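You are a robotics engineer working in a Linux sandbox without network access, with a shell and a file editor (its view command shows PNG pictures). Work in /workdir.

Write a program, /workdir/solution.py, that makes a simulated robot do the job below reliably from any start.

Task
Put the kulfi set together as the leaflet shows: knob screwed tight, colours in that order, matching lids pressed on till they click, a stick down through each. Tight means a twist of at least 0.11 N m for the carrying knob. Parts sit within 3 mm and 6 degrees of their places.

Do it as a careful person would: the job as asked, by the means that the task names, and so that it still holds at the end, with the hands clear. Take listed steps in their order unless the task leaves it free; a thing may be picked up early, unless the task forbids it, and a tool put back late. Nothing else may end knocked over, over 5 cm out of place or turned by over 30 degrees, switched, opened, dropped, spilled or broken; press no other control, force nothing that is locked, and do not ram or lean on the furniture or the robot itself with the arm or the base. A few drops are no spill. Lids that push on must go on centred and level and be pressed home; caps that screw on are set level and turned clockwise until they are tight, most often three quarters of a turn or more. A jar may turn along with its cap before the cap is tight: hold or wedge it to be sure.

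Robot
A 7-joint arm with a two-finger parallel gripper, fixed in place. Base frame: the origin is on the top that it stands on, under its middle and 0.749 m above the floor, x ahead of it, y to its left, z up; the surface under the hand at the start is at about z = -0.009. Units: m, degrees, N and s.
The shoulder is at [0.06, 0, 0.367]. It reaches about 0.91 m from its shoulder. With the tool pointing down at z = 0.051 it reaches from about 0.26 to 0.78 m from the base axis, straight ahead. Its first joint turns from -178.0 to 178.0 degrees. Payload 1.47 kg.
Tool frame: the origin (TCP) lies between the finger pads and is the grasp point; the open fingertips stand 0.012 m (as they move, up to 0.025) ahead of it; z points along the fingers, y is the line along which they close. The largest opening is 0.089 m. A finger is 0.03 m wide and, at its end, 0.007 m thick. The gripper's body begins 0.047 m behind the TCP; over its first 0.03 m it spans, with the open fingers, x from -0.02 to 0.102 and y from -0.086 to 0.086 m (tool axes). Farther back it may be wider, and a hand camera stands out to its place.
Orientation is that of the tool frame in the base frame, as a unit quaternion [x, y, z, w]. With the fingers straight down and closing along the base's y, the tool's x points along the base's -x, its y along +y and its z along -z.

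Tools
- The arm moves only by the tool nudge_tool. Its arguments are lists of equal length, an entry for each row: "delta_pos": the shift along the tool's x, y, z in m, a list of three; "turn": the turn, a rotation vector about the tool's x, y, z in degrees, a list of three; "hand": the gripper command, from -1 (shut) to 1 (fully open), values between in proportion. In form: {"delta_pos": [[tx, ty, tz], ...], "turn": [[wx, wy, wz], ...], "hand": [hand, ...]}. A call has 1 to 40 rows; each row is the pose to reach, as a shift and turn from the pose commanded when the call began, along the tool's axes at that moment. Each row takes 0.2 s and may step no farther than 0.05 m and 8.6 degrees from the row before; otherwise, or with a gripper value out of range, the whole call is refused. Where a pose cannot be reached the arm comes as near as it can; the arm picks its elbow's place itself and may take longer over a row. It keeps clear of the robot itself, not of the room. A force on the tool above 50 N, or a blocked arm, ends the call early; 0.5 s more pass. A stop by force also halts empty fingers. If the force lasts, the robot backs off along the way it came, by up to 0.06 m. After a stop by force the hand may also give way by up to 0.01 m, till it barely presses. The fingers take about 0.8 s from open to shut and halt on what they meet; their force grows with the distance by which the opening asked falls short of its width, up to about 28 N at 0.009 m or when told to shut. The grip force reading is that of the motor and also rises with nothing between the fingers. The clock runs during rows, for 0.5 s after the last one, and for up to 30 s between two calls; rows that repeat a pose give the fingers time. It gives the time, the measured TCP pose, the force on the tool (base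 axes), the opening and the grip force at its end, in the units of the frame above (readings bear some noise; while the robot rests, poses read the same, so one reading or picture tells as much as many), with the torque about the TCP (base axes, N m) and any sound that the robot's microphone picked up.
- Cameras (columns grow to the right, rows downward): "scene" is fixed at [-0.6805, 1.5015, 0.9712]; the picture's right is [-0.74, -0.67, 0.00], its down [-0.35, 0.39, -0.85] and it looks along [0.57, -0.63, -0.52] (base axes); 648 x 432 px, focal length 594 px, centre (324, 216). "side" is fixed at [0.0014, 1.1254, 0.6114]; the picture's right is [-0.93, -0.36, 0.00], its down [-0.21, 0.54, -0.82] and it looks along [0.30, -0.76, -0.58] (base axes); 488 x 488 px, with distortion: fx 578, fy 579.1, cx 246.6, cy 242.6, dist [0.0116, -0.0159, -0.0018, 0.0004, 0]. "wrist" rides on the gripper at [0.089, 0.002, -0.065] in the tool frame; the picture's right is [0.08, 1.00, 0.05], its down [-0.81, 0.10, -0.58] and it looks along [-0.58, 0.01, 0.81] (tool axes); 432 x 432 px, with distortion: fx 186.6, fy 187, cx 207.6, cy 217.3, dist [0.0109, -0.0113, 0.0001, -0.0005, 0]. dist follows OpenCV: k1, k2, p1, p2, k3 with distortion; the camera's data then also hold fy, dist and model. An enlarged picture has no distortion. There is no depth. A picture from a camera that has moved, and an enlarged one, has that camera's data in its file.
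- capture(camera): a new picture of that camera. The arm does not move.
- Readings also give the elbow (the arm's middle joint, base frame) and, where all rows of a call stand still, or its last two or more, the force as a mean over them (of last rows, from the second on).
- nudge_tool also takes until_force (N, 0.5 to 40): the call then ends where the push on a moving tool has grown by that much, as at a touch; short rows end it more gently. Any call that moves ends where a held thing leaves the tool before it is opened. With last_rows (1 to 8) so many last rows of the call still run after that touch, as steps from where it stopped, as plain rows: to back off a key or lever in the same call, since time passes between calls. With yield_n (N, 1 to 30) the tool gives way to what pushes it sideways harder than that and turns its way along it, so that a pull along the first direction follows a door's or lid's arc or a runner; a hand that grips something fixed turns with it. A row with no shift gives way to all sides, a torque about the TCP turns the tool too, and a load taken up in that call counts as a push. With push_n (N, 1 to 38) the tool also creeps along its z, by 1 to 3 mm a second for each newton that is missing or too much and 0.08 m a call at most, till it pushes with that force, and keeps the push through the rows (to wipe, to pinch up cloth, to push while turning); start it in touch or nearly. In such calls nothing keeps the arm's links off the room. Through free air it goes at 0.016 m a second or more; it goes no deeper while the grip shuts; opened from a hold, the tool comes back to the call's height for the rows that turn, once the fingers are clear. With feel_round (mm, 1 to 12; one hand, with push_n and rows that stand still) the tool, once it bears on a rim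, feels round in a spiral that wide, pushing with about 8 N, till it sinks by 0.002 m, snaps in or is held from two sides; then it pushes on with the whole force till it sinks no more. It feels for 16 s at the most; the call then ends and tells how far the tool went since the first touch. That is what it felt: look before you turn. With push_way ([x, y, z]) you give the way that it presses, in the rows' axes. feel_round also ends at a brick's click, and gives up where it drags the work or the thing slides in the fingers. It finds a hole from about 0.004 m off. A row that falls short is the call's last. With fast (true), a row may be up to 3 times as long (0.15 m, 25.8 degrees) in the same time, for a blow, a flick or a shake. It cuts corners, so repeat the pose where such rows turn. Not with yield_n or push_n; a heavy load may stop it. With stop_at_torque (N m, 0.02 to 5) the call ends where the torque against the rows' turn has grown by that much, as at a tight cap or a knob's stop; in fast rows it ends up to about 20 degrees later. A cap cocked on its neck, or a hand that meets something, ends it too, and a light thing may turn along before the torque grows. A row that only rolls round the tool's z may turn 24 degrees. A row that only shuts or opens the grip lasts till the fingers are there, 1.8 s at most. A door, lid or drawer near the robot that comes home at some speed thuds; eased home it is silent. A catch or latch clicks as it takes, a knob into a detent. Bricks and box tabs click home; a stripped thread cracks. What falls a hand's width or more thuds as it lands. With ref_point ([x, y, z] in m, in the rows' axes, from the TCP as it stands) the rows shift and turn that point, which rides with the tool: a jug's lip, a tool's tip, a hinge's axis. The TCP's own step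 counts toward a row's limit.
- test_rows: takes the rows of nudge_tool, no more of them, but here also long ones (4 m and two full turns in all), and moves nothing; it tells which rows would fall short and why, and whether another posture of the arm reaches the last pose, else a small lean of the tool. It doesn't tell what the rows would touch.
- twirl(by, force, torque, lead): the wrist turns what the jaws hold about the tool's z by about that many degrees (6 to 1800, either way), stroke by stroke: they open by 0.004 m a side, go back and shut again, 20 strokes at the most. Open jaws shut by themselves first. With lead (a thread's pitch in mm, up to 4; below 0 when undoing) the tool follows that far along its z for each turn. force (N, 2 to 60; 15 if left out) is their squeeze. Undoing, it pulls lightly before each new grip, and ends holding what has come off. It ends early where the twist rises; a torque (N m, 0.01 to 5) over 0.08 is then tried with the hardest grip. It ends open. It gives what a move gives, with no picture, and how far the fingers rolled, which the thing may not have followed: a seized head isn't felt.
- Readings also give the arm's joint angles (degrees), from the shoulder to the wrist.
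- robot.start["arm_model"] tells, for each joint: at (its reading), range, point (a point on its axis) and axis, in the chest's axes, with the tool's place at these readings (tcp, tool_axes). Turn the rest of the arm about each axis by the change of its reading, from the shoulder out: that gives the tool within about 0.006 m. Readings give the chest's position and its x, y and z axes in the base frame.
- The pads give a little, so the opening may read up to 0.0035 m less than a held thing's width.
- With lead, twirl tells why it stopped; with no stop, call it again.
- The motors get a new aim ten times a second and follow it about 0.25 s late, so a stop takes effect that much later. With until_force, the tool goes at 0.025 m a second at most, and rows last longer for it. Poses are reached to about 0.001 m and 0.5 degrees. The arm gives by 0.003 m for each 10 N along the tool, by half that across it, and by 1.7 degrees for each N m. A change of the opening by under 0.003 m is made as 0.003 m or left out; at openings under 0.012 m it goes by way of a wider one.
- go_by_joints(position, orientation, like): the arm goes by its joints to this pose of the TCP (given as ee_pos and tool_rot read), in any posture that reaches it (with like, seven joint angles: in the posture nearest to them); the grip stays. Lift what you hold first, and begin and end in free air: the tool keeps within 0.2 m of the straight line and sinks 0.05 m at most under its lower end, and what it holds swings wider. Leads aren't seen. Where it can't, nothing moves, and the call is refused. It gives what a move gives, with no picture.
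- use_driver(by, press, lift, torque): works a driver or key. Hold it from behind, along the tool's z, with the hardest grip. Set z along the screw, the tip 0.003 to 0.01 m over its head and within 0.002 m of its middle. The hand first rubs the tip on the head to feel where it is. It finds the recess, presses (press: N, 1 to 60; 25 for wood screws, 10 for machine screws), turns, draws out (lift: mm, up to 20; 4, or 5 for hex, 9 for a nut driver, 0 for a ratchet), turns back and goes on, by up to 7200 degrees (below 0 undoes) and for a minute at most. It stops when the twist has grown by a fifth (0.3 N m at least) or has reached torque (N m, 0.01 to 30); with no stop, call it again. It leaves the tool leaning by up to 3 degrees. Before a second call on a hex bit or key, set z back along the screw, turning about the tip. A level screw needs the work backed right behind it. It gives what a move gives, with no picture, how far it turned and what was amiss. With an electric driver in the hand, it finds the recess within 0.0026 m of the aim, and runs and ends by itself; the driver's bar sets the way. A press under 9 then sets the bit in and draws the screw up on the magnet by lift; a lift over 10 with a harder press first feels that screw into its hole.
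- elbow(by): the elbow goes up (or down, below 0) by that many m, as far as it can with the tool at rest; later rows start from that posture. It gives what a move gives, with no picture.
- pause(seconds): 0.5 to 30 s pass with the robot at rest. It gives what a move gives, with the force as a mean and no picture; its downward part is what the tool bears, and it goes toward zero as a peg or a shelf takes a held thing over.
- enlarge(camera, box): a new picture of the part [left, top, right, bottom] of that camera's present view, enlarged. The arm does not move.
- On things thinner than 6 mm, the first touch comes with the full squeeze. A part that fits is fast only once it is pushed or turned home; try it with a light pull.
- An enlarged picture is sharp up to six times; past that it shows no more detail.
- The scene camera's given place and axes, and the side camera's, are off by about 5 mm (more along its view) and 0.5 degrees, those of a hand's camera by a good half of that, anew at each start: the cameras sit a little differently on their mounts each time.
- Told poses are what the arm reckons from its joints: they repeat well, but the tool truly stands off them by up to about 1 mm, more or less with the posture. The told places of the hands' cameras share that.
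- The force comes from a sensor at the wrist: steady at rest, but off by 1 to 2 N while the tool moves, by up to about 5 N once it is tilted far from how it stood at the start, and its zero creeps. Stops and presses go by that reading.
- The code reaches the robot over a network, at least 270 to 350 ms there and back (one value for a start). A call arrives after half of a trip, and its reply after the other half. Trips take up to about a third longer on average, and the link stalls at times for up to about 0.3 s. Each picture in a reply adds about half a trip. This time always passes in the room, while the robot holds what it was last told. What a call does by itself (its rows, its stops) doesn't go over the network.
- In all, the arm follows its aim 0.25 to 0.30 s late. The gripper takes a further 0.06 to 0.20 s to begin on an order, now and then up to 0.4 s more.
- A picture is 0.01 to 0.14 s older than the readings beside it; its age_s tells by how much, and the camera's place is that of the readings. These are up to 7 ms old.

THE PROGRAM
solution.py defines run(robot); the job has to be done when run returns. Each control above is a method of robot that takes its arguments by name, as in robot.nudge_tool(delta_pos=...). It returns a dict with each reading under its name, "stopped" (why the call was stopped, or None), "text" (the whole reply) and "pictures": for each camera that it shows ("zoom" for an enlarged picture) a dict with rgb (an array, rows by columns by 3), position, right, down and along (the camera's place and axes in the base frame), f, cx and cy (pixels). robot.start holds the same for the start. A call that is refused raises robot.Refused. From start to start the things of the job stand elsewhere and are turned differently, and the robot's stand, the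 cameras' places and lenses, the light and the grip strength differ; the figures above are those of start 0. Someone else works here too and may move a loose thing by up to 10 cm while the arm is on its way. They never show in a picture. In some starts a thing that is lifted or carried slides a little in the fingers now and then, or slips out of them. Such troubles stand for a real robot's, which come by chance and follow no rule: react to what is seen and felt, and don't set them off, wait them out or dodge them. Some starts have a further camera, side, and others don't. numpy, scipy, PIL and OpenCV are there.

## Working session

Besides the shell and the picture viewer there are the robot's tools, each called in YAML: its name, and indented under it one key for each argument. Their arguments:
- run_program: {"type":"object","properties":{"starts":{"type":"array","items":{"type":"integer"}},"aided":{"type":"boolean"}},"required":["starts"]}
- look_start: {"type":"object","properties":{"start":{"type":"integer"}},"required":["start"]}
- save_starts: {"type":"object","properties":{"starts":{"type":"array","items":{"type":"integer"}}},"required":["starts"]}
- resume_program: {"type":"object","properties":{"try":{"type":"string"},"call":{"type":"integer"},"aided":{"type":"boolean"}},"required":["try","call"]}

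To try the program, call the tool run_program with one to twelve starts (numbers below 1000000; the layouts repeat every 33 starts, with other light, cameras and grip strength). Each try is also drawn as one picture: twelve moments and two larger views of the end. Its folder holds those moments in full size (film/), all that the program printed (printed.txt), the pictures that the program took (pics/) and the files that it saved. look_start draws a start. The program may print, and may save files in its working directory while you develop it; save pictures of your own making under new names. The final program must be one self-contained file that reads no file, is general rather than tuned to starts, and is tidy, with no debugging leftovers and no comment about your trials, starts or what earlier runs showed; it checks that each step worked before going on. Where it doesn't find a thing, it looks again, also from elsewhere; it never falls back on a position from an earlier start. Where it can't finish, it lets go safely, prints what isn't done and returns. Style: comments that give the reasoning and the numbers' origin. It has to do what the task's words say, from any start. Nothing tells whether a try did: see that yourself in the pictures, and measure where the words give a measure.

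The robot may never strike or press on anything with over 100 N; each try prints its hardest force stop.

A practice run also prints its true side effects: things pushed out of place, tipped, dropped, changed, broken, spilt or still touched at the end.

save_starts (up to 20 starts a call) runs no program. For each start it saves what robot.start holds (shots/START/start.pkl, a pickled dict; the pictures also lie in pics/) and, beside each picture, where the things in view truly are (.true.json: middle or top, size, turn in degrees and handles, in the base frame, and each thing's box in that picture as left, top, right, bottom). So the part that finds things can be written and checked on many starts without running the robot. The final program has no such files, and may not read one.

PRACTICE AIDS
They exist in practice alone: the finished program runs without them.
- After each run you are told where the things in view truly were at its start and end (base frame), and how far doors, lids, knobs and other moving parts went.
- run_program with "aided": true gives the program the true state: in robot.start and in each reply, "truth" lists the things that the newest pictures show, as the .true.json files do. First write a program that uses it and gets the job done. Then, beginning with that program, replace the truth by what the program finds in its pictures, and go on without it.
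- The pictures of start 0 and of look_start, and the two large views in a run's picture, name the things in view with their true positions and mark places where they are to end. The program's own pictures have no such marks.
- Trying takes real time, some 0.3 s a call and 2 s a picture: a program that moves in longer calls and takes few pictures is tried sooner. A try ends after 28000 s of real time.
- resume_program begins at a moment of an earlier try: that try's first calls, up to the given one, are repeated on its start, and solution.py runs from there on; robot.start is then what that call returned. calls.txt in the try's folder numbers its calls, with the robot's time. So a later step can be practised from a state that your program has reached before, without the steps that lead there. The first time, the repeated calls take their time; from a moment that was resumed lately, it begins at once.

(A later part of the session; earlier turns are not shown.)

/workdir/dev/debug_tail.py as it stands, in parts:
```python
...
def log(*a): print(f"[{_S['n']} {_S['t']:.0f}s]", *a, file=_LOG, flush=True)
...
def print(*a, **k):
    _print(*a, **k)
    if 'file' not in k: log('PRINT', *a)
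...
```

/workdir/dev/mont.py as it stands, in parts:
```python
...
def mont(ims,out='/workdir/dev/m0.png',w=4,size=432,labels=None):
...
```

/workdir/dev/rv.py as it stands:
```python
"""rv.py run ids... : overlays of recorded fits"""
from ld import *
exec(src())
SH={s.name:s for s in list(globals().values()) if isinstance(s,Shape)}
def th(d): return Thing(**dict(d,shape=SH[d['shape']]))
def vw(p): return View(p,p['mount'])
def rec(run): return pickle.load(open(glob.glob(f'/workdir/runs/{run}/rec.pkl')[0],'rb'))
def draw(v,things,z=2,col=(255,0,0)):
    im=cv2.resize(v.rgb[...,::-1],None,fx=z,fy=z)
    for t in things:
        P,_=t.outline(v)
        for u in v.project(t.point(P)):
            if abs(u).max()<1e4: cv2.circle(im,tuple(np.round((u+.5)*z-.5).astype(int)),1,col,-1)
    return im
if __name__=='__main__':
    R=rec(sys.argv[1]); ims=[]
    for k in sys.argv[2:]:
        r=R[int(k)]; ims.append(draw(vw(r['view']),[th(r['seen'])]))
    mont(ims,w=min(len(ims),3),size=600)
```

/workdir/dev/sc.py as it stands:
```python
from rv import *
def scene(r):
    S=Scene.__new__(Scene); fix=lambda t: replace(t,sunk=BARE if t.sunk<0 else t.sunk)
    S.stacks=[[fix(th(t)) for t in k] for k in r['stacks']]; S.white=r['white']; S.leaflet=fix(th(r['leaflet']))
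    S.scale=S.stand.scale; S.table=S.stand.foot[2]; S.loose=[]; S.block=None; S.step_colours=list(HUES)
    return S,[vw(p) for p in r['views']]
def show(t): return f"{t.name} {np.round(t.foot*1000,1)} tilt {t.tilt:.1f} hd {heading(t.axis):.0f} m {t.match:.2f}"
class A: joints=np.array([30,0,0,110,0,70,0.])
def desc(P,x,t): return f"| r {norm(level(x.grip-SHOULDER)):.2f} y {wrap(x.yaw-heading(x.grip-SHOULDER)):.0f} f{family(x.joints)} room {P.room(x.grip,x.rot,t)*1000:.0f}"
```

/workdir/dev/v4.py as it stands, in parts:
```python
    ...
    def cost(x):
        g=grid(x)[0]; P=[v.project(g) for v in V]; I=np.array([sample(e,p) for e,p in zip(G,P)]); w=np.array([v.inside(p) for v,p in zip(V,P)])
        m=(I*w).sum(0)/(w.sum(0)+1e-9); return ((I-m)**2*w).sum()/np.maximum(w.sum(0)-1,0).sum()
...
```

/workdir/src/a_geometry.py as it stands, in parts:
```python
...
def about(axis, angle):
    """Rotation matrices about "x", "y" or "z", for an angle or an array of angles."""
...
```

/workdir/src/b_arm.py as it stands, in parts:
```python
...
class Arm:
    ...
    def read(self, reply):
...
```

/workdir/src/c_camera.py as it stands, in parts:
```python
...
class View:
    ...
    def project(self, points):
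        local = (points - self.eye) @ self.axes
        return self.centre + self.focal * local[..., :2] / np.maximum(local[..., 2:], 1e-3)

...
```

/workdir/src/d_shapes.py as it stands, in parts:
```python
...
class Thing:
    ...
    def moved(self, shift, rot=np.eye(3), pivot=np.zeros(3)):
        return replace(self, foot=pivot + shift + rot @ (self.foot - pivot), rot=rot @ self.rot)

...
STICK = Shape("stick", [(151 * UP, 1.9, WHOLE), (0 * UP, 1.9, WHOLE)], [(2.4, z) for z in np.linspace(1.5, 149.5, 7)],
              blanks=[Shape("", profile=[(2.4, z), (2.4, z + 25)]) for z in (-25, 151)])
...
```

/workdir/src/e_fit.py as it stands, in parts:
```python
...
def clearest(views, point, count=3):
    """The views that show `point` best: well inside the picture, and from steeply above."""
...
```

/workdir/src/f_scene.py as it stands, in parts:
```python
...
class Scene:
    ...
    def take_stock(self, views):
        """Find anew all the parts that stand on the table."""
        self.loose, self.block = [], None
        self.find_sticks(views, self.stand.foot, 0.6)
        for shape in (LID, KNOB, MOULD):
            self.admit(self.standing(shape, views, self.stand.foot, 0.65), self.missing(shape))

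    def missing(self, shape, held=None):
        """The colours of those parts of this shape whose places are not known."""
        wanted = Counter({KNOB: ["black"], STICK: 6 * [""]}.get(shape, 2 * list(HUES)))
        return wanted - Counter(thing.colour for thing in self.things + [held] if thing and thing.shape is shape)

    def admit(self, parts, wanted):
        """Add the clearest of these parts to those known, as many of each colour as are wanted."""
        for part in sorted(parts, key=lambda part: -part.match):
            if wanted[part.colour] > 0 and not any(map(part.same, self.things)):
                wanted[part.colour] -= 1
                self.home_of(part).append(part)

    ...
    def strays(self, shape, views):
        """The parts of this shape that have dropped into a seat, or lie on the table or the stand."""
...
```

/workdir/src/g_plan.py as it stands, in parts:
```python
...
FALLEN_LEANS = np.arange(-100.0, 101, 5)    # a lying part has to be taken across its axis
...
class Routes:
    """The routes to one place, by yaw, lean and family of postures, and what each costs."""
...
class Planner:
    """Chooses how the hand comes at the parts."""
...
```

run_program:
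  starts: [34,35,37,38,39,42,43,44]
  aided: true

```text
start 34: the program ran to its end; ended at 2019 s after 1042 calls; force stops 0; side effects: kulfi mould was dropped, not set down; picture: runs/030_start34/film.png
truly, at the start (base frame, m): kulfi stand middle [0.294, 0.12, 0.053], turned -90.0 degrees; pink kulfi mould middle [0.284, 0.292, 0.044], turned -31.0 degrees; bamboo stick middle [0.388, 0.341, 0.074], turned -130.0 degrees; green kulfi mould middle [0.047, 0.363, 0.04], turned -54.0 degrees; bamboo stick middle [0.36, 0.333, 0.074], turned -78.0 degrees; yellow kulfi mould middle [0.254, 0.375, 0.044], turned 168.0 degrees; bamboo stick middle [0.379, 0.385, 0.074], turned -132.0 degrees; pink kulfi mould middle [-0.051, 0.384, 0.04], turned -102.0 degrees; bamboo stick middle [0.351, 0.377, 0.074], turned -78.0 degrees; green kulfi mould middle [0.245, 0.473, 0.044], turned -56.0 degrees; bamboo stick middle [0.375, 0.428, 0.074], turned -78.0 degrees; yellow kulfi mould middle [0.169, 0.318, 0.044], turned -153.0 degrees; bamboo stick middle [0.341, 0.421, 0.074], turned -78.0 degrees; carrying knob middle [0.289, -0.126, 0.013], turned 172.0 degrees; pink mould lid middle [0.403, -0.159, 0.006], turned 163.0 degrees; green mould lid middle [0.369, -0.08, 0.006], turned -145.0 degrees
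truly, at the end (base frame, m): kulfi stand middle [0.294, 0.12, 0.053], turned -91.0 degrees; pink kulfi mould middle [0.375, 0.237, 0.009], turned 91.0 degrees; bamboo stick middle [0.294, 0.056, 0.078], turned -162.0 degrees; green kulfi mould middle [0.238, 0.152, 0.048], turned -119.0 degrees; bamboo stick middle [0.238, 0.089, 0.078], turned -86.0 degrees; yellow kulfi mould middle [0.35, 0.151, 0.048], turned -32.0 degrees; bamboo stick middle [0.348, 0.088, 0.078], turned -173.0 degrees; pink kulfi mould middle [0.293, 0.056, 0.048], turned -2.0 degrees; bamboo stick middle [0.238, 0.152, 0.078], turned 132.0 degrees; green kulfi mould middle [0.349, 0.088, 0.048], turned -86.0 degrees; bamboo stick middle [0.375, 0.426, 0.074], turned -79.0 degrees; yellow kulfi mould middle [0.238, 0.089, 0.048], turned 168.0 degrees; bamboo stick middle [0.349, 0.151, 0.078], turned -118.0 degrees; carrying knob middle [0.294, 0.12, 0.121], turned 73.0 degrees; pink mould lid middle [0.293, 0.056, 0.101], turned 156.0 degrees; green mould lid middle [0.349, 0.088, 0.101], turned -126.0 degrees
DROP mould mid [307. 171. 216.]
FAILED mould the hand finds no way to the pink mould
DROP lid seat [349. 151. 164.]
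DROP stick low [357. 332.  54.]

start 35: the program ran to its end; ended at 1907 s after 998 calls; force stops 0; side effects: none; picture: runs/030_start35/film.png
truly, at the start (base frame, m): kulfi stand middle [0.329, 0.154, 0.059], turned -62.0 degrees; green kulfi mould middle [0.022, 0.472, 0.046], turned -99.0 degrees; bamboo stick middle [0.396, 0.409, 0.079], turned -88.0 degrees; pink kulfi mould middle [0.27, 0.511, 0.05], turned -81.0 degrees; bamboo stick middle [0.362, 0.404, 0.079], turned -59.0 degrees; yellow kulfi mould middle [0.258, 0.447, 0.05], turned 177.0 degrees; bamboo stick middle [0.384, 0.455, 0.079], turned -128.0 degrees; green kulfi mould middle [0.296, 0.348, 0.05], turned 34.0 degrees; bamboo stick middle [0.354, 0.447, 0.079], turned -79.0 degrees; pink kulfi mould middle [0.178, 0.418, 0.05], turned -9.0 degrees; bamboo stick middle [0.377, 0.497, 0.079], turned -115.0 degrees; yellow kulfi mould middle [0.204, 0.351, 0.05], turned -173.0 degrees; bamboo stick middle [0.343, 0.492, 0.079], turned -115.0 degrees; carrying knob middle [0.264, -0.191, 0.019], turned 134.0 degrees; green mould lid middle [0.257, -0.076, 0.013], turned 153.0 degrees; pink mould lid middle [0.374, -0.036, 0.013], turned 47.0 degrees
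truly, at the end (base frame, m): kulfi stand middle [0.329, 0.154, 0.059], turned -62.0 degrees; green kulfi mould middle [0.3, 0.21, 0.054], turned -176.0 degrees; bamboo stick middle [0.266, 0.156, 0.083], turned -55.0 degrees; pink kulfi mould middle [0.373, 0.371, 0.041], turned -102.0 degrees; bamboo stick middle [0.296, 0.101, 0.083], turned -18.0 degrees; yellow kulfi mould middle [0.363, 0.207, 0.054], turned 97.0 degrees; bamboo stick middle [0.3, 0.209, 0.083], turned -140.0 degrees; green kulfi mould middle [0.358, 0.098, 0.054], turned -107.0 degrees; bamboo stick middle [0.359, 0.097, 0.083], turned -127.0 degrees; pink kulfi mould middle [0.266, 0.156, 0.054], turned 95.0 degrees; bamboo stick middle [0.376, 0.497, 0.079], turned -115.0 degrees; yellow kulfi mould middle [0.296, 0.101, 0.054], turned 157.0 degrees; bamboo stick middle [0.363, 0.208, 0.083], turned -156.0 degrees; carrying knob middle [0.329, 0.154, 0.126], turned -82.0 degrees; green mould lid middle [0.358, 0.098, 0.106], turned -101.0 degrees; pink mould lid middle [0.374, -0.036, 0.013], turned 47.0 degrees
DROP mould mid [378. 333. 224.]
FAILED mould no pink mould is in sight
DROP lid seat [300. 210. 169.]
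DROP stick hover [392. 410.  76.]

start 37: the program ran to its end; ended at 2472 s after 1384 calls; force stops 0; side effects: none; picture: runs/030_start37/film.png
truly, at the start (base frame, m): kulfi stand middle [0.437, 0.068, 0.065], turned -111.0 degrees; yellow kulfi mould middle [0.482, 0.277, 0.055], turned -169.0 degrees; bamboo stick middle [0.646, 0.218, 0.087], turned -166.0 degrees; pink kulfi mould middle [0.535, 0.425, 0.055], turned -20.0 degrees; bamboo stick middle [0.617, 0.232, 0.087], turned -121.0 degrees; green kulfi mould middle [0.492, 0.365, 0.055], turned 63.0 degrees; bamboo stick middle [0.67, 0.255, 0.087], turned -96.0 degrees; yellow kulfi mould middle [0.629, 0.366, 0.055], turned -150.0 degrees; bamboo stick middle [0.641, 0.271, 0.087], turned -134.0 degrees; pink kulfi mould middle [0.57, 0.326, 0.055], turned 110.0 degrees; bamboo stick middle [0.698, 0.295, 0.087], turned -121.0 degrees; green kulfi mould middle [0.553, 0.261, 0.055], turned -159.0 degrees; bamboo stick middle [0.666, 0.315, 0.087], turned -148.0 degrees; carrying knob middle [0.421, -0.111, 0.022], turned 133.0 degrees; yellow mould lid middle [0.189, -0.105, 0.015], turned 39.0 degrees; pink mould lid middle [0.265, -0.164, 0.015], turned 59.0 degrees
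truly, at the end (base frame, m): 
DROP knob low [ 421. -110.   21.]
FAILED knob the hand finds no way to the black knob
DROP mould low [481. 276.  38.]
DROP lid seat [455. 132. 179.]
DROP stick mid [600. 111. 230.]
FAILED stick no stick is in sight

start 38: the program ran to its end; ended at 1764 s after 922 calls; force stops 0; side effects: kulfi knob was dropped, not set down; picture: runs/030_start38/film.png
truly, at the start (base frame, m): kulfi stand middle [0.445, 0.049, 0.059], turned -129.0 degrees; pink kulfi mould middle [0.583, 0.183, 0.05], turned 119.0 degrees; bamboo stick middle [0.666, 0.101, 0.079], turned -162.0 degrees; green kulfi mould middle [0.5, 0.243, 0.05], turned 46.0 degrees; bamboo stick middle [0.654, 0.126, 0.079], turned -169.0 degrees; yellow kulfi mould middle [0.583, 0.264, 0.05], turned 138.0 degrees; bamboo stick middle [0.708, 0.111, 0.079], turned -162.0 degrees; pink kulfi mould middle [0.55, 0.429, 0.046], turned -153.0 degrees; bamboo stick middle [0.697, 0.14, 0.079], turned -128.0 degrees; green kulfi mould middle [0.659, 0.208, 0.05], turned -29.0 degrees; bamboo stick middle [0.746, 0.123, 0.079], turned -146.0 degrees; yellow kulfi mould middle [0.699, 0.257, 0.05], turned -42.0 degrees; bamboo stick middle [0.737, 0.159, 0.079], turned -162.0 degrees; carrying knob middle [0.225, -0.255, 0.021], turned 39.0 degrees; pink mould lid middle [0.304, -0.144, 0.015], turned -113.0 degrees; green mould lid middle [0.192, -0.12, 0.015], turned -154.0 degrees
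truly, at the end (base frame, m): kulfi stand middle [0.444, 0.049, 0.059], turned -130.0 degrees; pink kulfi mould middle [0.405, 0.002, 0.054], turned 41.0 degrees; bamboo stick middle [0.405, 0.003, 0.082], turned -172.0 degrees; green kulfi mould middle [0.423, 0.106, 0.054], turned -43.0 degrees; bamboo stick middle [0.384, 0.06, 0.082], turned -164.0 degrees; yellow kulfi mould middle [0.384, 0.059, 0.054], turned 138.0 degrees; bamboo stick middle [0.464, -0.009, 0.082], turned -156.0 degrees; pink kulfi mould middle [0.483, 0.096, 0.054], turned 114.0 degrees; bamboo stick middle [0.423, 0.105, 0.082], turned 144.0 degrees; green kulfi mould middle [0.465, -0.008, 0.054], turned 50.0 degrees; bamboo stick middle [0.504, 0.038, 0.082], turned -158.0 degrees; yellow kulfi mould middle [0.504, 0.038, 0.054], turned -5.0 degrees; bamboo stick middle [0.484, 0.096, 0.082], turned 170.0 degrees; carrying knob middle [0.444, 0.049, 0.123], turned 118.0 degrees; pink mould lid middle [0.405, 0.002, 0.104], turned -63.0 degrees; green mould lid middle [0.465, -0.008, 0.104], turned -113.0 degrees
DROP knob seat [445.  49. 183.]
DROP mould low [583. 184.  49.]
DROP lid hover [270. -69.  71.]
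DROP stick seat [464.  -9. 188.]

start 39: the program ran to its end; ended at 1748 s after 911 calls; force stops 0; side effects: kulfi stick was dropped, not set down; picture: runs/030_start39/film.png
truly, at the start (base frame, m): kulfi stand middle [0.268, 0.171, 0.057], turned -67.0 degrees; yellow kulfi mould middle [0.297, 0.422, 0.048], turned -62.0 degrees; bamboo stick middle [0.419, 0.36, 0.079], turned -81.0 degrees; green kulfi mould middle [0.103, 0.475, 0.044], turned -143.0 degrees; bamboo stick middle [0.385, 0.364, 0.078], turned -114.0 degrees; pink kulfi mould middle [0.301, 0.323, 0.048], turned -65.0 degrees; bamboo stick middle [0.424, 0.406, 0.079], turned -101.0 degrees; yellow kulfi mould middle [0.229, 0.316, 0.048], turned -135.0 degrees; bamboo stick middle [0.39, 0.413, 0.079], turned -101.0 degrees; green kulfi mould middle [0.338, 0.489, 0.048], turned -83.0 degrees; bamboo stick middle [0.437, 0.451, 0.079], turned -101.0 degrees; pink kulfi mould middle [0.232, 0.568, 0.044], turned 156.0 degrees; bamboo stick middle [0.4, 0.457, 0.079], turned -62.0 degrees; carrying knob middle [0.368, -0.063, 0.016], turned 143.0 degrees; yellow mould lid middle [0.22, -0.006, 0.009], turned 153.0 degrees; green mould lid middle [0.376, -0.124, 0.009], turned -89.0 degrees
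truly, at the end (base frame, m): kulfi stand middle [0.268, 0.171, 0.057], turned -67.0 degrees; yellow kulfi mould middle [0.242, 0.23, 0.052], turned 128.0 degrees; bamboo stick middle [0.203, 0.179, 0.083], turned 151.0 degrees; green kulfi mould middle [0.202, 0.178, 0.052], turned -116.0 degrees; bamboo stick middle [0.228, 0.118, 0.083], turned -136.0 degrees; pink kulfi mould middle [0.228, 0.118, 0.052], turned -88.0 degrees; bamboo stick middle [0.242, 0.231, 0.083], turned -75.0 degrees; yellow kulfi mould middle [0.292, 0.111, 0.052], turned -175.0 degrees; bamboo stick middle [0.293, 0.111, 0.083], turned -61.0 degrees; green kulfi mould middle [0.333, 0.162, 0.052], turned -73.0 degrees; bamboo stick middle [0.308, 0.224, 0.083], turned -110.0 degrees; pink kulfi mould middle [0.307, 0.223, 0.052], turned -3.0 degrees; bamboo stick middle [0.332, 0.162, 0.083], turned -80.0 degrees; carrying knob middle [0.268, 0.171, 0.127], turned -16.0 degrees; yellow mould lid middle [0.242, 0.23, 0.106], turned -84.0 degrees; green mould lid middle [0.202, 0.178, 0.106], turned -16.0 degrees
DROP knob low [375. -68.  46.]
DROP mould seat [229. 119. 126.]
DROP lid mid [334. -45. 211.]
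DROP stick seat [242. 232. 182.]

start 42: the program ran to its end; ended at 2053 s after 1055 calls; force stops 0; side effects: none; picture: runs/030_start42/film.png
truly, at the start (base frame, m): kulfi stand middle [0.309, 0.135, 0.055], turned -97.0 degrees; yellow kulfi mould middle [0.266, 0.339, 0.046], turned 154.0 degrees; bamboo stick middle [0.393, 0.354, 0.076], turned -99.0 degrees; pink kulfi mould middle [0.203, 0.346, 0.046], turned -44.0 degrees; bamboo stick middle [0.359, 0.363, 0.076], turned -99.0 degrees; green kulfi mould middle [0.11, 0.534, 0.042], turned 128.0 degrees; bamboo stick middle [0.396, 0.403, 0.076], turned -95.0 degrees; yellow kulfi mould middle [0.279, 0.521, 0.046], turned -30.0 degrees; bamboo stick middle [0.366, 0.408, 0.076], turned -99.0 degrees; pink kulfi mould middle [0.025, 0.414, 0.042], turned -161.0 degrees; bamboo stick middle [0.402, 0.446, 0.076], turned -130.0 degrees; green kulfi mould middle [0.309, 0.415, 0.046], turned 15.0 degrees; bamboo stick middle [0.372, 0.449, 0.076], turned -99.0 degrees; carrying knob middle [0.369, -0.074, 0.015], turned -163.0 degrees; yellow mould lid middle [0.297, -0.22, 0.009], turned -45.0 degrees; pink mould lid middle [0.372, -0.187, 0.009], turned 152.0 degrees
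truly, at the end (base frame, m): kulfi stand middle [0.309, 0.135, 0.055], turned -97.0 degrees; yellow kulfi mould middle [0.231, 0.409, 0.014], turned -28.0 degrees; bamboo stick middle [0.302, 0.071, 0.081], turned -70.0 degrees; pink kulfi mould middle [0.256, 0.173, 0.05], turned -87.0 degrees; bamboo stick middle [0.25, 0.109, 0.081], turned -99.0 degrees; green kulfi mould middle [0.368, 0.161, 0.05], turned 74.0 degrees; bamboo stick middle [0.361, 0.096, 0.081], turned -26.0 degrees; yellow kulfi mould middle [0.302, 0.07, 0.05], turned -170.0 degrees; bamboo stick middle [0.257, 0.173, 0.081], turned 131.0 degrees; pink kulfi mould middle [0.361, 0.096, 0.05], turned 149.0 degrees; bamboo stick middle [0.402, 0.444, 0.076], turned -130.0 degrees; green kulfi mould middle [0.249, 0.109, 0.05], turned -162.0 degrees; bamboo stick middle [0.368, 0.16, 0.081], turned -121.0 degrees; carrying knob middle [0.309, 0.135, 0.124], turned 170.0 degrees; yellow mould lid middle [0.297, -0.22, 0.009], turned -45.0 degrees; pink mould lid middle [0.256, 0.173, 0.104], turned -163.0 degrees
DROP knob seat [309. 134. 183.]
DROP mould low [265. 339.  19.]
FAILED mould the hand finds no way to the yellow mould
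DROP lid seat [369. 160. 167.]
DROP stick hover [391. 356.  70.]

start 43: the program ran to its end; ended at 1920 s after 1044 calls; force stops 0; side effects: kulfi stick was dropped, not set down; picture: runs/030_start43/film.png
truly, at the start (base frame, m): kulfi stand middle [0.256, 0.17, 0.056], turned -97.0 degrees; yellow kulfi mould middle [0.251, 0.365, 0.046], turned 107.0 degrees; bamboo stick middle [0.367, 0.404, 0.078], turned -87.0 degrees; pink kulfi mould middle [0.179, 0.37, 0.046], turned -109.0 degrees; bamboo stick middle [0.331, 0.402, 0.078], turned -87.0 degrees; green kulfi mould middle [0.076, 0.502, 0.042], turned -45.0 degrees; bamboo stick middle [0.365, 0.451, 0.078], turned -87.0 degrees; yellow kulfi mould middle [0.278, 0.516, 0.046], turned 51.0 degrees; bamboo stick middle [0.329, 0.45, 0.078], turned -87.0 degrees; pink kulfi mould middle [0.073, 0.58, 0.042], turned -172.0 degrees; bamboo stick middle [0.368, 0.498, 0.078], turned -58.0 degrees; green kulfi mould middle [0.256, 0.423, 0.046], turned 87.0 degrees; bamboo stick middle [0.332, 0.493, 0.078], turned -75.0 degrees; carrying knob middle [0.385, 0.015, 0.013], turned 166.0 degrees; yellow mould lid middle [0.323, -0.109, 0.007], turned -134.0 degrees; pink mould lid middle [0.316, 0.01, 0.007], turned -147.0 degrees
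truly, at the end (base frame, m): kulfi stand middle [0.256, 0.17, 0.056], turned -97.0 degrees; yellow kulfi mould middle [0.249, 0.103, 0.05], turned 176.0 degrees; bamboo stick middle [0.249, 0.104, 0.082], turned -78.0 degrees; pink kulfi mould middle [0.202, 0.211, 0.05], turned 7.0 degrees; bamboo stick middle [0.194, 0.144, 0.082], turned 62.0 degrees; green kulfi mould middle [0.319, 0.196, 0.05], turned -46.0 degrees; bamboo stick middle [0.31, 0.129, 0.082], turned -117.0 degrees; yellow kulfi mould middle [0.264, 0.236, 0.05], turned -1.0 degrees; bamboo stick middle [0.202, 0.211, 0.082], turned -10.0 degrees; pink kulfi mould middle [0.311, 0.129, 0.05], turned 126.0 degrees; bamboo stick middle [0.319, 0.196, 0.082], turned -78.0 degrees; green kulfi mould middle [0.194, 0.144, 0.05], turned 144.0 degrees; bamboo stick middle [0.264, 0.237, 0.082], turned -85.0 degrees; carrying knob middle [0.384, 0.042, 0.013], turned -128.0 degrees; yellow mould lid middle [0.249, 0.103, 0.106], turned -83.0 degrees; pink mould lid middle [0.311, 0.129, 0.106], turned -119.0 degrees
DROP knob mid [333. 109. 213.]
FAILED knob the black knob is no longer where it was
DROP mould low [179. 369.  20.]
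DROP lid hover [239.  -9.  56.]
DROP stick seat [203. 209. 180.]

start 44: the program ran to its end; ended at 1731 s after 879 calls; force stops 0; side effects: none; picture: runs/030_start44/film.png
truly, at the start (base frame, m): kulfi stand middle [0.294, 0.292, 0.061], turned -96.0 degrees; yellow kulfi mould middle [0.267, 0.609, 0.052], turned 115.0 degrees; bamboo stick middle [0.408, 0.511, 0.082], turned -138.0 degrees; pink kulfi mould middle [0.205, 0.446, 0.052], turned -113.0 degrees; bamboo stick middle [0.373, 0.506, 0.082], turned -77.0 degrees; green kulfi mould middle [0.099, 0.653, 0.048], turned -111.0 degrees; bamboo stick middle [0.403, 0.554, 0.082], turned -83.0 degrees; yellow kulfi mould middle [0.299, 0.445, 0.052], turned 40.0 degrees; bamboo stick middle [0.369, 0.551, 0.082], turned -85.0 degrees; pink kulfi mould middle [0.027, 0.57, 0.048], turned 15.0 degrees; bamboo stick middle [0.397, 0.6, 0.082], turned -122.0 degrees; green kulfi mould middle [0.262, 0.529, 0.052], turned -103.0 degrees; bamboo stick middle [0.366, 0.599, 0.082], turned -139.0 degrees; carrying knob middle [0.277, 0.076, 0.02], turned 176.0 degrees; yellow mould lid middle [0.384, -0.068, 0.014], turned 54.0 degrees; pink mould lid middle [0.215, -0.035, 0.014], turned 6.0 degrees
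truly, at the end (base frame, m): kulfi stand middle [0.294, 0.292, 0.061], turned -96.0 degrees; yellow kulfi mould middle [0.3, 0.357, 0.056], turned -104.0 degrees; bamboo stick middle [0.234, 0.265, 0.086], turned -138.0 degrees; pink kulfi mould middle [0.241, 0.33, 0.056], turned -54.0 degrees; bamboo stick middle [0.352, 0.319, 0.086], turned 46.0 degrees; green kulfi mould middle [0.352, 0.319, 0.056], turned 119.0 degrees; bamboo stick middle [0.241, 0.331, 0.086], turned 151.0 degrees; yellow kulfi mould middle [0.287, 0.228, 0.056], turned 1.0 degrees; bamboo stick middle [0.287, 0.227, 0.086], turned -96.0 degrees; pink kulfi mould middle [0.347, 0.254, 0.056], turned -26.0 degrees; bamboo stick middle [0.3, 0.357, 0.086], turned -120.0 degrees; green kulfi mould middle [0.234, 0.265, 0.056], turned -104.0 degrees; bamboo stick middle [0.347, 0.254, 0.086], turned -98.0 degrees; carrying knob middle [0.294, 0.292, 0.13], turned 94.0 degrees; yellow mould lid middle [0.287, 0.228, 0.109], turned 126.0 degrees; pink mould lid middle [0.347, 0.254, 0.109], turned 54.0 degrees
DROP mould low [ 98. 652.  45.]
DROP lid low [231. -39.  48.]
DROP stick mid [314. 383. 243.]
```

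```bash
cd /workdir/dev; for r in 37 43; do echo == $r; grep -v REFUSED ../runs/030_start$r/log.txt | sed -n '/DROP knob/,/FAILED knob/p' | grep -E "SETBACK|\* |recheck|straddle|approach>" | cut -c1-170 | head -14; done; echo 39;  grep -v REFUSED ../runs/030_start39/log.txt | sed -n '/DROP mould/,/persist/p' | grep -E "SETBACK|\* |recheck|straddle|approach>|look_round" | cut -c1-150; cat > v11.py <<'P'
from sc import *
import re
ims=[]
for run,tag,pt in (('34','mould',(0.375,0.237,0.009)),('35','mould',(0.373,0.371,0.041)),('42','mould',(0.231,0.409,0.014)),('37','knob',(0.421,-0.11,0.02)),('43','knob',(0.384,0.042,0.013)),('37','stick',(0.6,0.11,0.0))):
    L=open(f'/workdir/runs/030_start{run}/log.txt').read(); k=int(re.search(r'take_stock #(\d+)',L[L.index('DROP '+tag):])[1])
    S,V=scene(rec('030_start'+run)[k]); pt=np.array(pt); v=clearest(V,pt)[0]; z=4 if tag=='knob' else 2 if tag=='mould' else 1.3
    im=draw(v,[],z=z); c=(v.project(pt)*z).astype(int); im=cv2.copyMakeBorder(im,250,250,250,250,0); ims.append(im[c[1]:c[1]+500,c[0]:c[0]+500]); print(run,k)
mont(ims,w=3,size=500)
P
python3 v11.py
```

```text
== 37
[165 290s] SETBACK Slipped dropped
      * black knob [477.5  11.9  -1.1] tilt 7.4 m 0.60
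[219 363s] SETBACK Setback the hand finds no way to the black knob
[219 363s] SETBACK Unseen the hand finds no way to the black knob
      * black knob [458.1 126.8   1.4] tilt 6.8 m 0.51
[272 465s] SETBACK Setback the hand finds no way to the black knob
[272 465s] SETBACK Unseen the hand finds no way to the black knob
      * black knob [478.2  10.5  -4.4] tilt 11.2 m 0.54
[325 568s] SETBACK Setback the hand finds no way to the black knob
[325 568s] SETBACK Unseen the hand finds no way to the black knob
== 43
[78 134s] SETBACK Slipped dropped
      * black knob [311.4 128.1 -11.1] tilt 3.0 m 0.54
[125 199s] SETBACK Setback the hand finds no way to the black knob
[125 199s] SETBACK Unseen the hand finds no way to the black knob
      * black knob [384.9  35.9 -12.9] tilt 9.4 m 0.54
[174 325s] approach> grip [383.7  40.   25.7] yaw -67 lean -10 q [ 15. -21.  -8. 151.  -4.  51.  70.]
[178 333s]   #5 recheck black knob [385.3  34.3 -14.2] tilt 10.8 m 0.30 d(tool) [ 1.2 -1.   1.5] turn [-2.2  0.8  1.4]
[178 333s] SETBACK Unseen the black knob is no longer where it was
      * black knob [385.6  32.7  -9.9] tilt 19.3 m 0.49
[227 432s] approach> grip [383.9  41.2  27.5] yaw -67 lean -20 q [ 12. -17.  -4. 147.  -2.  54.  70.]
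[231 441s]   #7 recheck black knob [383.1  35.9 -10.9] tilt 15.9 m 0.29 d(tool) [-1.4 -1.2  0.4] turn [-1.9 -4.5  3.8]
[231 441s] SETBACK Unseen the black knob is no longer where it was
      * black knob [385.   37.5 -13.9] tilt 7.5 m 0.55
[276 536s] approach> grip [383.4  39.9  24.7] yaw -67 lean -10 q [ 23. -22. -18. 152.  -5.  51.  70.]
39
[357 749s] SETBACK Slipped dropped
[410 825s] look_round [2, 2, 2, 1, 2, 2, 2]
      * pink mould [231.4 569.2  -8.1] tilt 0.0 m 0.73
[410 825s] approach> grip [228.8 119.2 108.6] yaw 15 lean 0 q [ 108.  -40.  -46.  142.  151.  -70. -150.]
34 11
35 29
42 9
37 14
43 3
37 111
```

View /workdir/dev/m0.png

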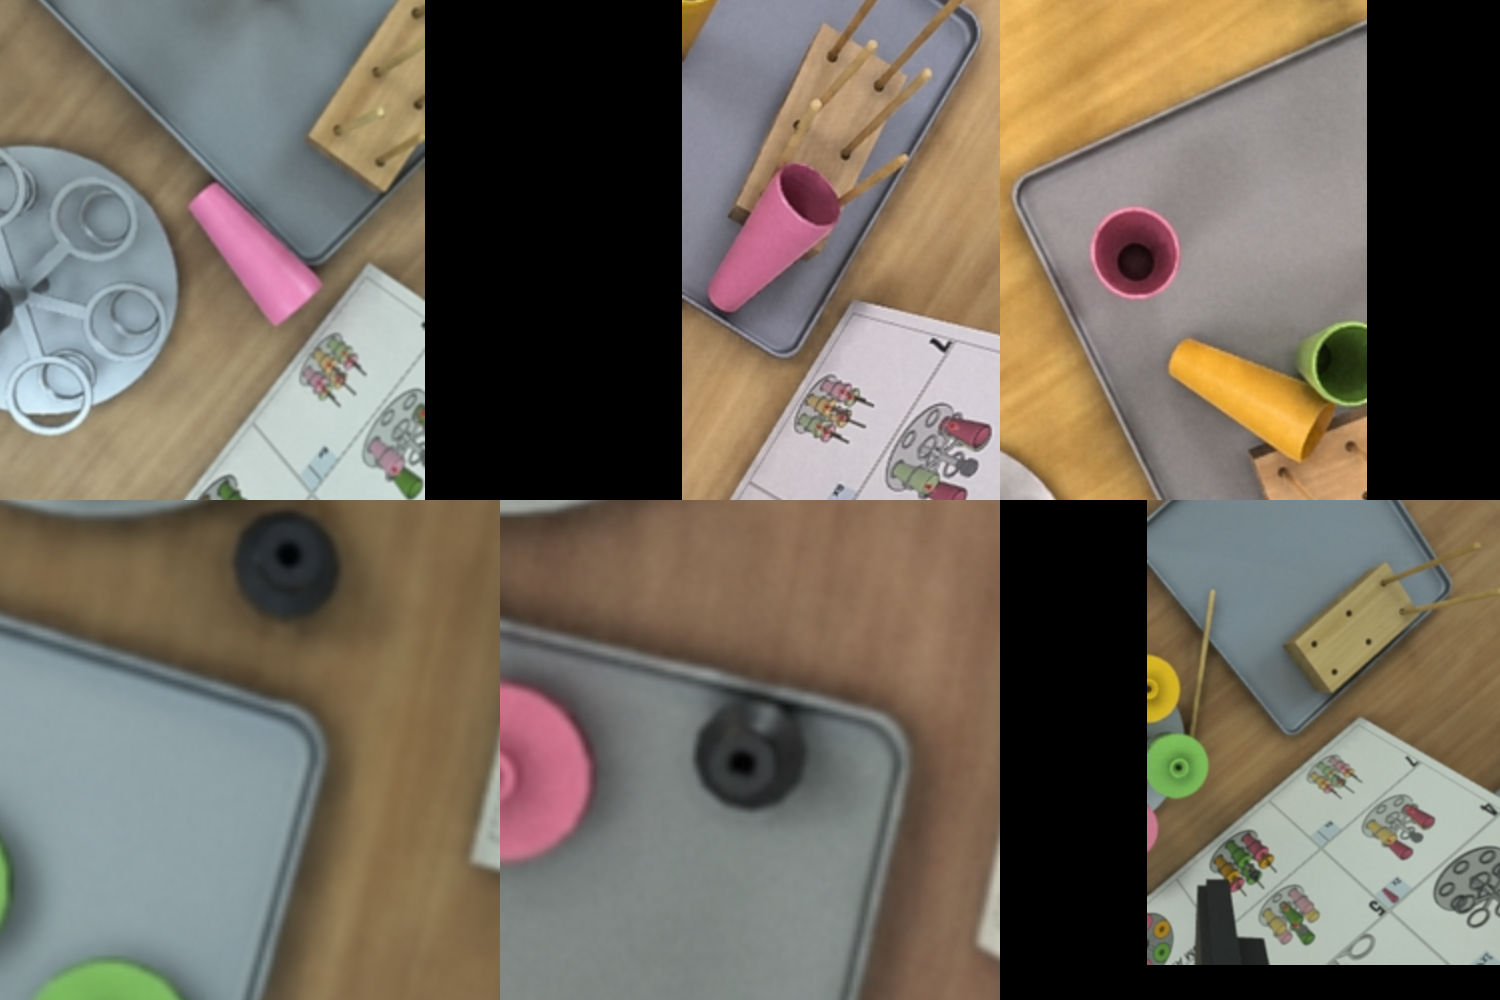

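```bash
cd /workdir/dev; grep -v REFUSED ../runs/030_start37/log.txt | sed -n '/persist>/,/DROP knob/p' | awk '1;/DROP knob/{exit}' | grep -v "fit_held" | cut -c1-150 | head -50; for r in ../runs/030*; do echo $r $(grep -E "SETBACK|DROP|FAILED" $r/log.txt | sed 's/^\[\([0-9]*\) [0-9]*s\] //; s/SETBACK [A-Za-z]* //; s/PRINT //; s/the hand finds //; s/\[.*//' | uniq -c | tr -s ' ' | tr '\n' ';' | sed 's/ 1 / /g; s/ dropped;//g'); done; grep -c "left the tool" ../runs/0[23]*/log.txt | grep -v ":0"
```

```text
[63 82s] persist> ======== black knob r 0.383 real 135
[64 106s] approach> grip [ 421.  -111.4   45.4] yaw 137 lean 0 q [ -31.  -12.   14.  143.    4.   49. -140.]
[67 111s] approach at [ -28.    8.   11.  148.   -4.   24. -134.]
[68 111s]   #1 recheck black knob [ 420.4 -110.4    6.1] tilt 0.0 m 0.63 d(tool) [ 1.2 -0.1 -0.1] turn [0. 0. 0.]
[68 111s] recheck black knob [ 420.4 -110.4    6.1] tilt 0.0 m 0.63
[70 114s]   #2 measure_straddle black knob [ 420.4 -110.6    5.5] tilt 0.1 m 0.64 d(tool) [-0.3 -0.   0.5] turn [0.  0.1 0. ]
[72 118s] close opening 33.6 of 33.5 held [ 0.1 -0.  39.6] F [-0.  -0.6 -0. ] q [ -24.   23.    5.  146.  -11.   11. -129.]
[72 118s] approach> grip [437.   67.4 166.1] yaw 130 lean 0 q [   9.  -10.    1.  142.    0.   49. -130.]
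[77 127s] approach at [   9.   -9.    1.  143.    0.   46. -130.]
[78 127s]   #3 measure_set_down black stand [436.8  67.5   0.3] tilt 0.1 m 0.68 d(tool) [ 0.2 -0.   0. ] turn [ 0.1 -0.1 -0.1]
[86 141s] lower False off [0. 0. 0.] foot-seat [-0.8  0.2 13.9] F [ 0.1 -0.2  0.2] q [   9.   -2.    1.  146.   -0.   35. -130.]
[88 144s]   #8 measure_set_down black stand [431.6  66.8   0.6] tilt 0.1 m 0.70 d(tool) [ 3.7 -4.  -0.2] turn [ 0.  -0.1  0.5]
[88 144s] SETBACK Unseen the black stand is not where it should be
[88 144s] approach> grip [ 421.  -111.4   45.4] yaw 137 lean 0 q [ -31.  -12.   14.  143.    4.   49. -140.]
[91 149s] approach at [ -27.    8.   10.  148.   -3.   24. -135.]
[95 162s] put_back [ 419.7 -109.3   45.7]
[138 213s] follow_stand black stand [431.1  65.9   0.3] tilt 0.0 m 0.76 yaw -111.1
[153 241s] follow_stand black stand [431.7  66.6   0.3] tilt 0.0 m 0.76 yaw -110.8
[153 241s] take_stock #11
      stick [672.1 256.9   8.7] tilt 1.9 m 0.48
      stick [640.5 275.8   8.5] tilt 2.9 m 0.51
      stick [645.9 214.6   8.5] tilt 2.8 m 0.48
      stick [615.3 234.5   8.5] tilt 1.4 m 0.47
      stick [696.6 298.4   8.5] tilt 1.5 m 0.40
      stick [665.  317.6   8.6] tilt 1.0 m 0.62
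      pink lid [ 261.4 -263.6    6.1] tilt 0.0 m 0.75
      yellow lid [ 188.1 -107.6    5.2] tilt 0.0 m 0.75
      yellow lid [ 175.4 -173.5    4.8] tilt 0.0 m 0.74
      pink lid [ 264.5 -165.7    4.4] tilt 0.0 m 0.73
      green lid [ 344.2 -183.3    4.3] tilt 0.0 m 0.72
      green lid [ 308.2 -114.8    4.9] tilt 0.0 m 0.71
      yellow mould [480.4 276.4   6.4] tilt 0.0 m 0.92
      green mould [552.5 261.8   3.6] tilt 0.0 m 0.76
      pink mould [568.8 326.8   4.8] tilt 0.0 m 0.75
      yellow mould [626.9 367.6   3.4] tilt 0.0 m 0.73
      green mould [490.5 365.9   3.7] tilt 0.0 m 0.72
[153 241s] look_round [1, 1, 1, 1, 1, 1, 1]
      * black knob [ 419.1 -109.9    5.3] tilt 1.3 m 0.50
[154 273s] approach> grip [ 419.6 -110.6   44.7] yaw 137 lean 0 q [ -27.  -11.    9.  142.    3.   50. -140.]
[157 278s] approach at [ -24.    9.    6.  148.   -0.   25. -138.]
[158 278s]   #12 recheck black knob [ 420.4 -109.3    5.9] tilt 0.7 m 0.59 d(tool) [ 0.5  0.9 -0.6] turn [-0.8 -1.1  0.1]
[158 278s] recheck black knob [ 420.4 -109.3    5.9] tilt 0.7 m 0.59
[160 281s]   #13 measure_straddle black knob [ 420.  -110.     5.5] tilt 0.1 m 0.64 d(tool) [-0.3 -0.2  0.4] turn [ 0.8 -0.2 -0. ]
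[162 286s] close opening 33.2 of 33.5 held [-0.4  0.5 39.4] F [-0.5 -0.7  0.2] q [ -22.   23.    4.  147.   -5.   10. -134.]
[163 287s] PRINT DROP knob low [ 421. -110.   21.]
../runs/030_start34 DROP mould mid ; 10 no way to the pink mould; FAILED mould no way to the pink mould; DROP lid seat ; DROP stick low ; the stick is no longer where it was;
../runs/030_start35 DROP mould mid ; 4 no pink mould is in sight; FAILED mould no pink mould is in sight; DROP lid seat ; the pink lid is not where it should be; DROP stick hover ;
../runs/030_start37 the black stand is not where it should be; DROP knob low ; 6 no way to the black knob; FAILED knob no way to the black knob; DROP mould low ; the yellow lid is not where it should be; DROP lid seat ; DROP stick mid ; the stick is not where it should be; 3 no way to the stick; 3 no stick is in sight; FAILED stick no stick is in sight;
../runs/030_start38 DROP knob seat ; DROP mould low ; DROP lid hover ; DROP stick seat ;
../runs/030_start39 DROP knob low ; DROP mould seat ; DROP lid mid ; DROP stick seat ;
../runs/030_start42 DROP knob seat ; DROP mould low ; 10 no way to the yellow mould; FAILED mould no way to the yellow mould; DROP lid seat ; DROP stick hover ;
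../runs/030_start43 DROP knob mid ; 2 no way to the black knob; 3 the black knob is no longer where it was; FAILED knob the black knob is no longer where it was; DROP mould low ; DROP lid hover ; the green lid is not where it should be; DROP stick seat ;
../runs/030_start44 DROP mould low ; DROP lid low ; DROP stick mid ;
../runs/020_start85/log.txt:2
../runs/023_start100/log.txt:1
../runs/025_start132/log.txt:4
```

```bash
cd /workdir/runs; for r in 020_start85 023_start100 025_start132; do echo == $r; grep -v REFUSED $r/log.txt | grep -B3 -E "left the tool|SETBACK Slipped" | cut -c1-185 | head -24; done; grep -E "(fit_held|measure_held)" 0[23]*/log.txt | grep -v stick | python3 -c "
import sys,re,numpy as np
for l in sys.stdin:
    m=re.search(r'd\(tool\) \[(.*?)\] turn \[(.*?)\]',l)
    if m:
        d=np.array(m[1].split(),float);t=np.array(m[2].split(),float)
        if d[2]>2.5 or abs(t[1])>2.5: print(l.strip()[:150])
" | awk 'NR%2==1' | head -20
```

```text
== 020_start85
[464 874s] recheck yellow lid [171.1 -19.    4.1] tilt 0.0 m 0.72
[467 880s] TEXT nudge_tool t: 880.4 | ee_pos: [0.184, -0.0218, 0.0476] | tool_rot: [0.963, -0.084, -0.256, -0.023] | force: [0.0, -2.3, 2.9] | mean force: [-0.07, -0.76, 1.55] | moment:
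[467 880s] PRINT lid: stopped in row 1: the force on the tool passed its limit at 50 N (the readings are from after the stop); the commanded pose is now the measured one
[468 882s] TEXT nudge_tool t: 882.4 | ee_pos: [0.1949, -0.0238, 0.0666] | tool_rot: [0.963, -0.084, -0.256, -0.023] | force: [-0.1, -1.0, -0.1] | moment: [0.13, 0.01, -0.1] | finger_gap
[468 882s] PRINT lid: stopped in row 3: the held thing left the tool; the commanded pose is now the measured one
== 023_start100
[232 456s] lower False off [0. 0. 0.] foot-seat [-0.6  0.1  5.1] F [-0.3 -0.2  0.9] q [ 42. -12.  -3. 172.   5.  24.  25.]
[234 459s]   #19 measure_held green mould [237.5 152.2 115. ] tilt 0.2 m 0.79 d(tool) [0.6 0.2 6.2] turn [-0.3 -0.2  0. ]
[235 459s]   #20 measure green ring [239.  152.7  -7.7] tilt 0.4 m 0.72 d(tool) [-0.  -0.1 -0.7] turn [-0.3  0.2  0. ]
[239 467s] TEXT nudge_tool [0.2419, 0.1533, 0.1471] 0.0383 [0.1, -0.1, 0.5] stopped in row 5: the held thing left the tool; the commanded pose is now the measured one
== 025_start132
[606 1128s]   #97 measure_straddle stick [357.2 606.7  -1.6] tilt 3.2 m 0.81 d(tool) [-0.6  0.5  0.9] turn [ 0.  -1.3  0. ]
[608 1133s] close opening 4.7 of 4.8 held [-12.1   0.8 150.8] F [-0.4 -1.1 -0.1] q [ 71.  52. -10.  70.   7.  56.  51.]
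[608 1133s] approach> grip [274.3 297.2 156. ] yaw 16 lean 5 q [ 46. -25.   6. 137.   5.  64. -20.]
[609 1135s] TEXT nudge_tool [0.3644, 0.6074, 0.2121] 0.0 [-0.8, -1.0, -0.7] stopped in row 6: the held thing left the tool; the commanded pose is now the measured one
[609 1135s] SETBACK Slipped it slipped out of the fingers
--
[1032 1952s] SETBACK Unseen the stick does not go into its seat
[1063 1986s] follow_stand black stand [290.5 360.3  -8.4] tilt 0.0 m 0.75 yaw -103.9
[1064 1992s] heard thud [0.4787, 0.0038, 0.4309] 0.0
[1064 1992s] TEXT go_by_joints [0.4787, 0.0038, 0.4309] 0.0 [-0.9, 1.4, -1.6] heard: thud | stopped: the held thing left the tool; the commanded pose is now the measured one
[1064 1992s] SETBACK Slipped it slipped out of the fingers
--
[1114 2096s]   #178 measure_straddle stick [358.7 698.3  -0.3] tilt 0.6 m 0.63 d(tool) [-0.9  0.3 -1. ] turn [0.3 0.8 0.1]
[1116 2101s] close opening 4.7 of 4.8 held [-34.6  -0.1 146.9] F [-0.6 -0.8 -1.1] q [ 60.  61.  12.  59. -13.  46.   2.]
[1116 2101s] approach> grip [245.3 400.  155.5] yaw 15 lean 15 q [ 63. -17.   1. 134.   6.  49. -20.]
[1117 2103s] TEXT nudge_tool [0.3572, 0.6932, 0.2198] 0.0 [-0.7, -1.1, -1.3] stopped in row 8: the held thing left the tool; the commanded pose is now the measured one
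[1117 2103s] SETBACK Slipped it slipped out of the fingers
--
[1169 2209s]   #180 measure_straddle stick [359.  697.9  -1. ] tilt 2.4 m 0.80 d(tool) [0.1 0.2 0.1] turn [0.2 0.7 0. ]
[1171 2214s] close opening 4.7 of 4.8 held [-34.3  -0.1 146.9] F [-0.6 -1.  -0.8] q [64. 64.  6. 52. -9. 52. 21.]
[1171 2214s] approach> grip [245.3 400.  155.5] yaw 15 lean 15 q [ 62. -17.   1. 133.   6.  49. -20.]
[1172 2216s] TEXT nudge_tool [0.3615, 0.6945, 0.2192] 0.0 [-0.2, -1.2, -0.8] stopped in row 8: the held thing left the tool; the commanded pose is now the measured one
[1172 2216s] SETBACK Slipped it slipped out of the fingers
--
023_start100/log.txt:[234 459s]   #19 measure_held green mould [237.5 152.2 115. ] tilt 0.2 m 0.79 d(tool) [0.6 0.2 6.2] turn [-0.3 -0.2  0. ]
025_start132/log.txt:[466 889s]   #79 measure_held pink lid [335.8 315.9 117.9] tilt 2.6 m 0.58 d(tool) [-0.   0.1  0. ] turn [ 0.7  2.7 -0.1]
029_start165/log.txt:[83 139s]   #4 fit_held black knob [290.2 358.4 130.6] tilt 4.4 m 0.58 d(tool) [0.5 0.  3.3] turn [ 0.3 -4.4 -0. ]
```

```bash
cd /workdir/dev; grep -v REFUSED ../runs/030_start37/log.txt | sed -n '/DROP stick/,$p' | grep -E "SETBACK|\* stick.*tilt (8|9|10). |take_stock|tilt [89].\." | cut -c1-150; cat > v10.py <<'P'
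from sc import *
np.set_printoptions(precision=1)
R=rec(sys.argv[1]); shape=SH[sys.argv[2]]
for k in map(int,sys.argv[3:]):
    S,V=scene(R[k]); S.take_stock(V); F=list(S.strays(shape,V)); print(k,S.missing(shape)); 
    for p in F:
        if not any(map(p.same,S.things)): print('   ',show(p))
    S.admit(F,S.missing(shape)); P=Planner(S,A)
    for p in S.loose:
        if p.lying:
            for q in (p,p.moved(0,p.rot@about('x',180)@p.rot.T,p.middle))[:1+(shape is STICK)]:
                Ro=Routes(P,q,FALLEN_LEANS,False); c=Ro.cost.min(-1); print(show(q)); 
                for y in (0,1): print(y,{int(l):round(x) for l,x in zip(FALLEN_LEANS.tolist(),c[y]) if x<2000})
P
python3 v10.py 030_start37 stick $(grep -o "take_stock #[0-9]*" ../runs/030_start37/log.txt | tail -4 | cut -d'#' -f2)
```

```text
[988 1758s] SETBACK Slipped dropped
[1045 1833s] take_stock #111
      * stick [529.9  92.2  14.6] tilt 85.7 m 0.64
[1104 1974s]   #120 recheck stick [532.7  93.7  17.6] tilt 87.9 m 0.74 d(tool) [1.6 2.1 3.2] turn [-0.  -2.3 -0.3]
[1104 1974s] recheck stick [532.7  93.7  17.6] tilt 87.9 m 0.74
[1106 1976s]   #121 measure_straddle stick [532.4  93.9  14. ] tilt 86.7 m 0.76 d(tool) [ 0.1 -0.2  0.2] turn [0.  1.2 0. ]
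[1165 2088s] SETBACK Unseen the stick is not where it should be
[1223 2166s] take_stock #123
      * stick [474.4  40.4  16.4] tilt 95.1 m 0.49
[1223 2166s] SETBACK Setback the hand finds no way to the stick
[1223 2166s] SETBACK Setback the hand finds no way to the stick
[1223 2166s] SETBACK Unseen the hand finds no way to the stick
[1276 2268s] take_stock #124
[1276 2268s] SETBACK Unseen no stick is in sight
[1329 2368s] take_stock #125
[1329 2368s] SETBACK Unseen no stick is in sight
[1382 2472s] take_stock #126
[1382 2472s] SETBACK Unseen no stick is in sight
123 Counter({'': 1})
    ? stick [142.2 -93.6  21.8] tilt 97.7 hd 55 m 0.51
    ? stick [540.8 490.5   0.4] tilt 87.9 hd -32 m 0.61
    ? stick [622.9 439.    5. ] tilt 89.1 hd -31 m 0.53
    ? stick [230.9  41.3   3.1] tilt 87.7 hd -34 m 0.52
    stick [474.4  40.4  16.4] tilt 95.1 hd 14 m 0.49
    ? stick [561.2 -12.   91.8] tilt 88.8 hd -123 m 0.51
    ? stick [564.1  -6.2  96.1] tilt 90.0 hd -123 m 0.48
    ? stick [ 472.3 -146.5  100.2] tilt 91.7 hd 57 m 0.50
stick [474.4  40.4  16.4] tilt 95.1 hd 14 m 0.49
0 {75: 1130, 80: 1107, 85: 1090, 90: 1075, 95: 1054, 100: 1034}
1 {-100: 1016, -95: 1018, -90: 1024, -85: 1026, -80: 1031, -75: 1039}
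stick [630.8  80.7   2.1] tilt 84.9 hd -166 m 0.49
0 {15: 1223, 20: 1180, 25: 1141, 30: 1106, 35: 1076, 40: 1076, 45: 1075, 50: 1069, 55: 1067, 60: 1041, 65: 1045, 70: 1052, 75: 1053, 80: 1049, 85: 1036, 90: 1039, 95: 1040, 100: 1040}
1 {-100: 1039, -95: 1040, -90: 1038, -85: 1035, -80: 1048, -75: 1053, -70: 1052, -65: 1045, -60: 1041, -55: 1068, -50: 1069, -45: 1075, -40: 1076, -35: 1076, -30: 1075, -25: 1061, -20: 1065, -15: 1077}
124 Counter({'': 1})
    ? stick [135.4 -88.1   6.6] tilt 87.4 hd 49 m 0.51
    ? stick [538.4 491.7  -0.1] tilt 90.0 hd -30 m 0.56
    ? stick [630.  439.8  -2. ] tilt 88.7 hd -31 m 0.54
    ? stick [-154.5 -428.     2.8] tilt 89.2 hd -33 m 0.52
    ? stick [564.2 -29.1   9.5] tilt 88.9 hd -121 m 0.49
125 Counter({'': 1})
    ? stick [ -88.  -525.4   10. ] tilt 93.0 hd 57 m 0.66
    ? stick [138.5 -89.2  15. ] tilt 92.6 hd 52 m 0.51
    ? stick [625.6 440.8   0.5] tilt 88.0 hd -32 m 0.60
    ? stick [534.8 488.2   8.1] tilt 93.0 hd -28 m 0.54
    ? stick [ -78.2 -449.6    9.2] tilt 93.0 hd -34 m 0.50
    ? stick [ 292.3 -326.8    8.7] tilt 93.6 hd 150 m 0.49
    ? stick [477.8 416.7  -0.1] tilt 87.1 hd -114 m 0.55
    ? stick [231.4  41.7   5.6] tilt 89.0 hd -35 m 0.51
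    ? stick [ 467.8 -146.1  130.1] tilt 91.2 hd 57 m 0.48
126 Counter({'': 1})
    ? stick [138.6 -92.3  13.3] tilt 94.1 hd 53 m 0.50
    ? stick [767.8 355.3   3.5] tilt 91.8 hd 149 m 0.53
    ? stick [541.4 491.2  -1.4] tilt 89.0 hd -31 m 0.55
    ? stick [-186.3 -418.6    2.7] tilt 89.2 hd -33 m 0.48
```

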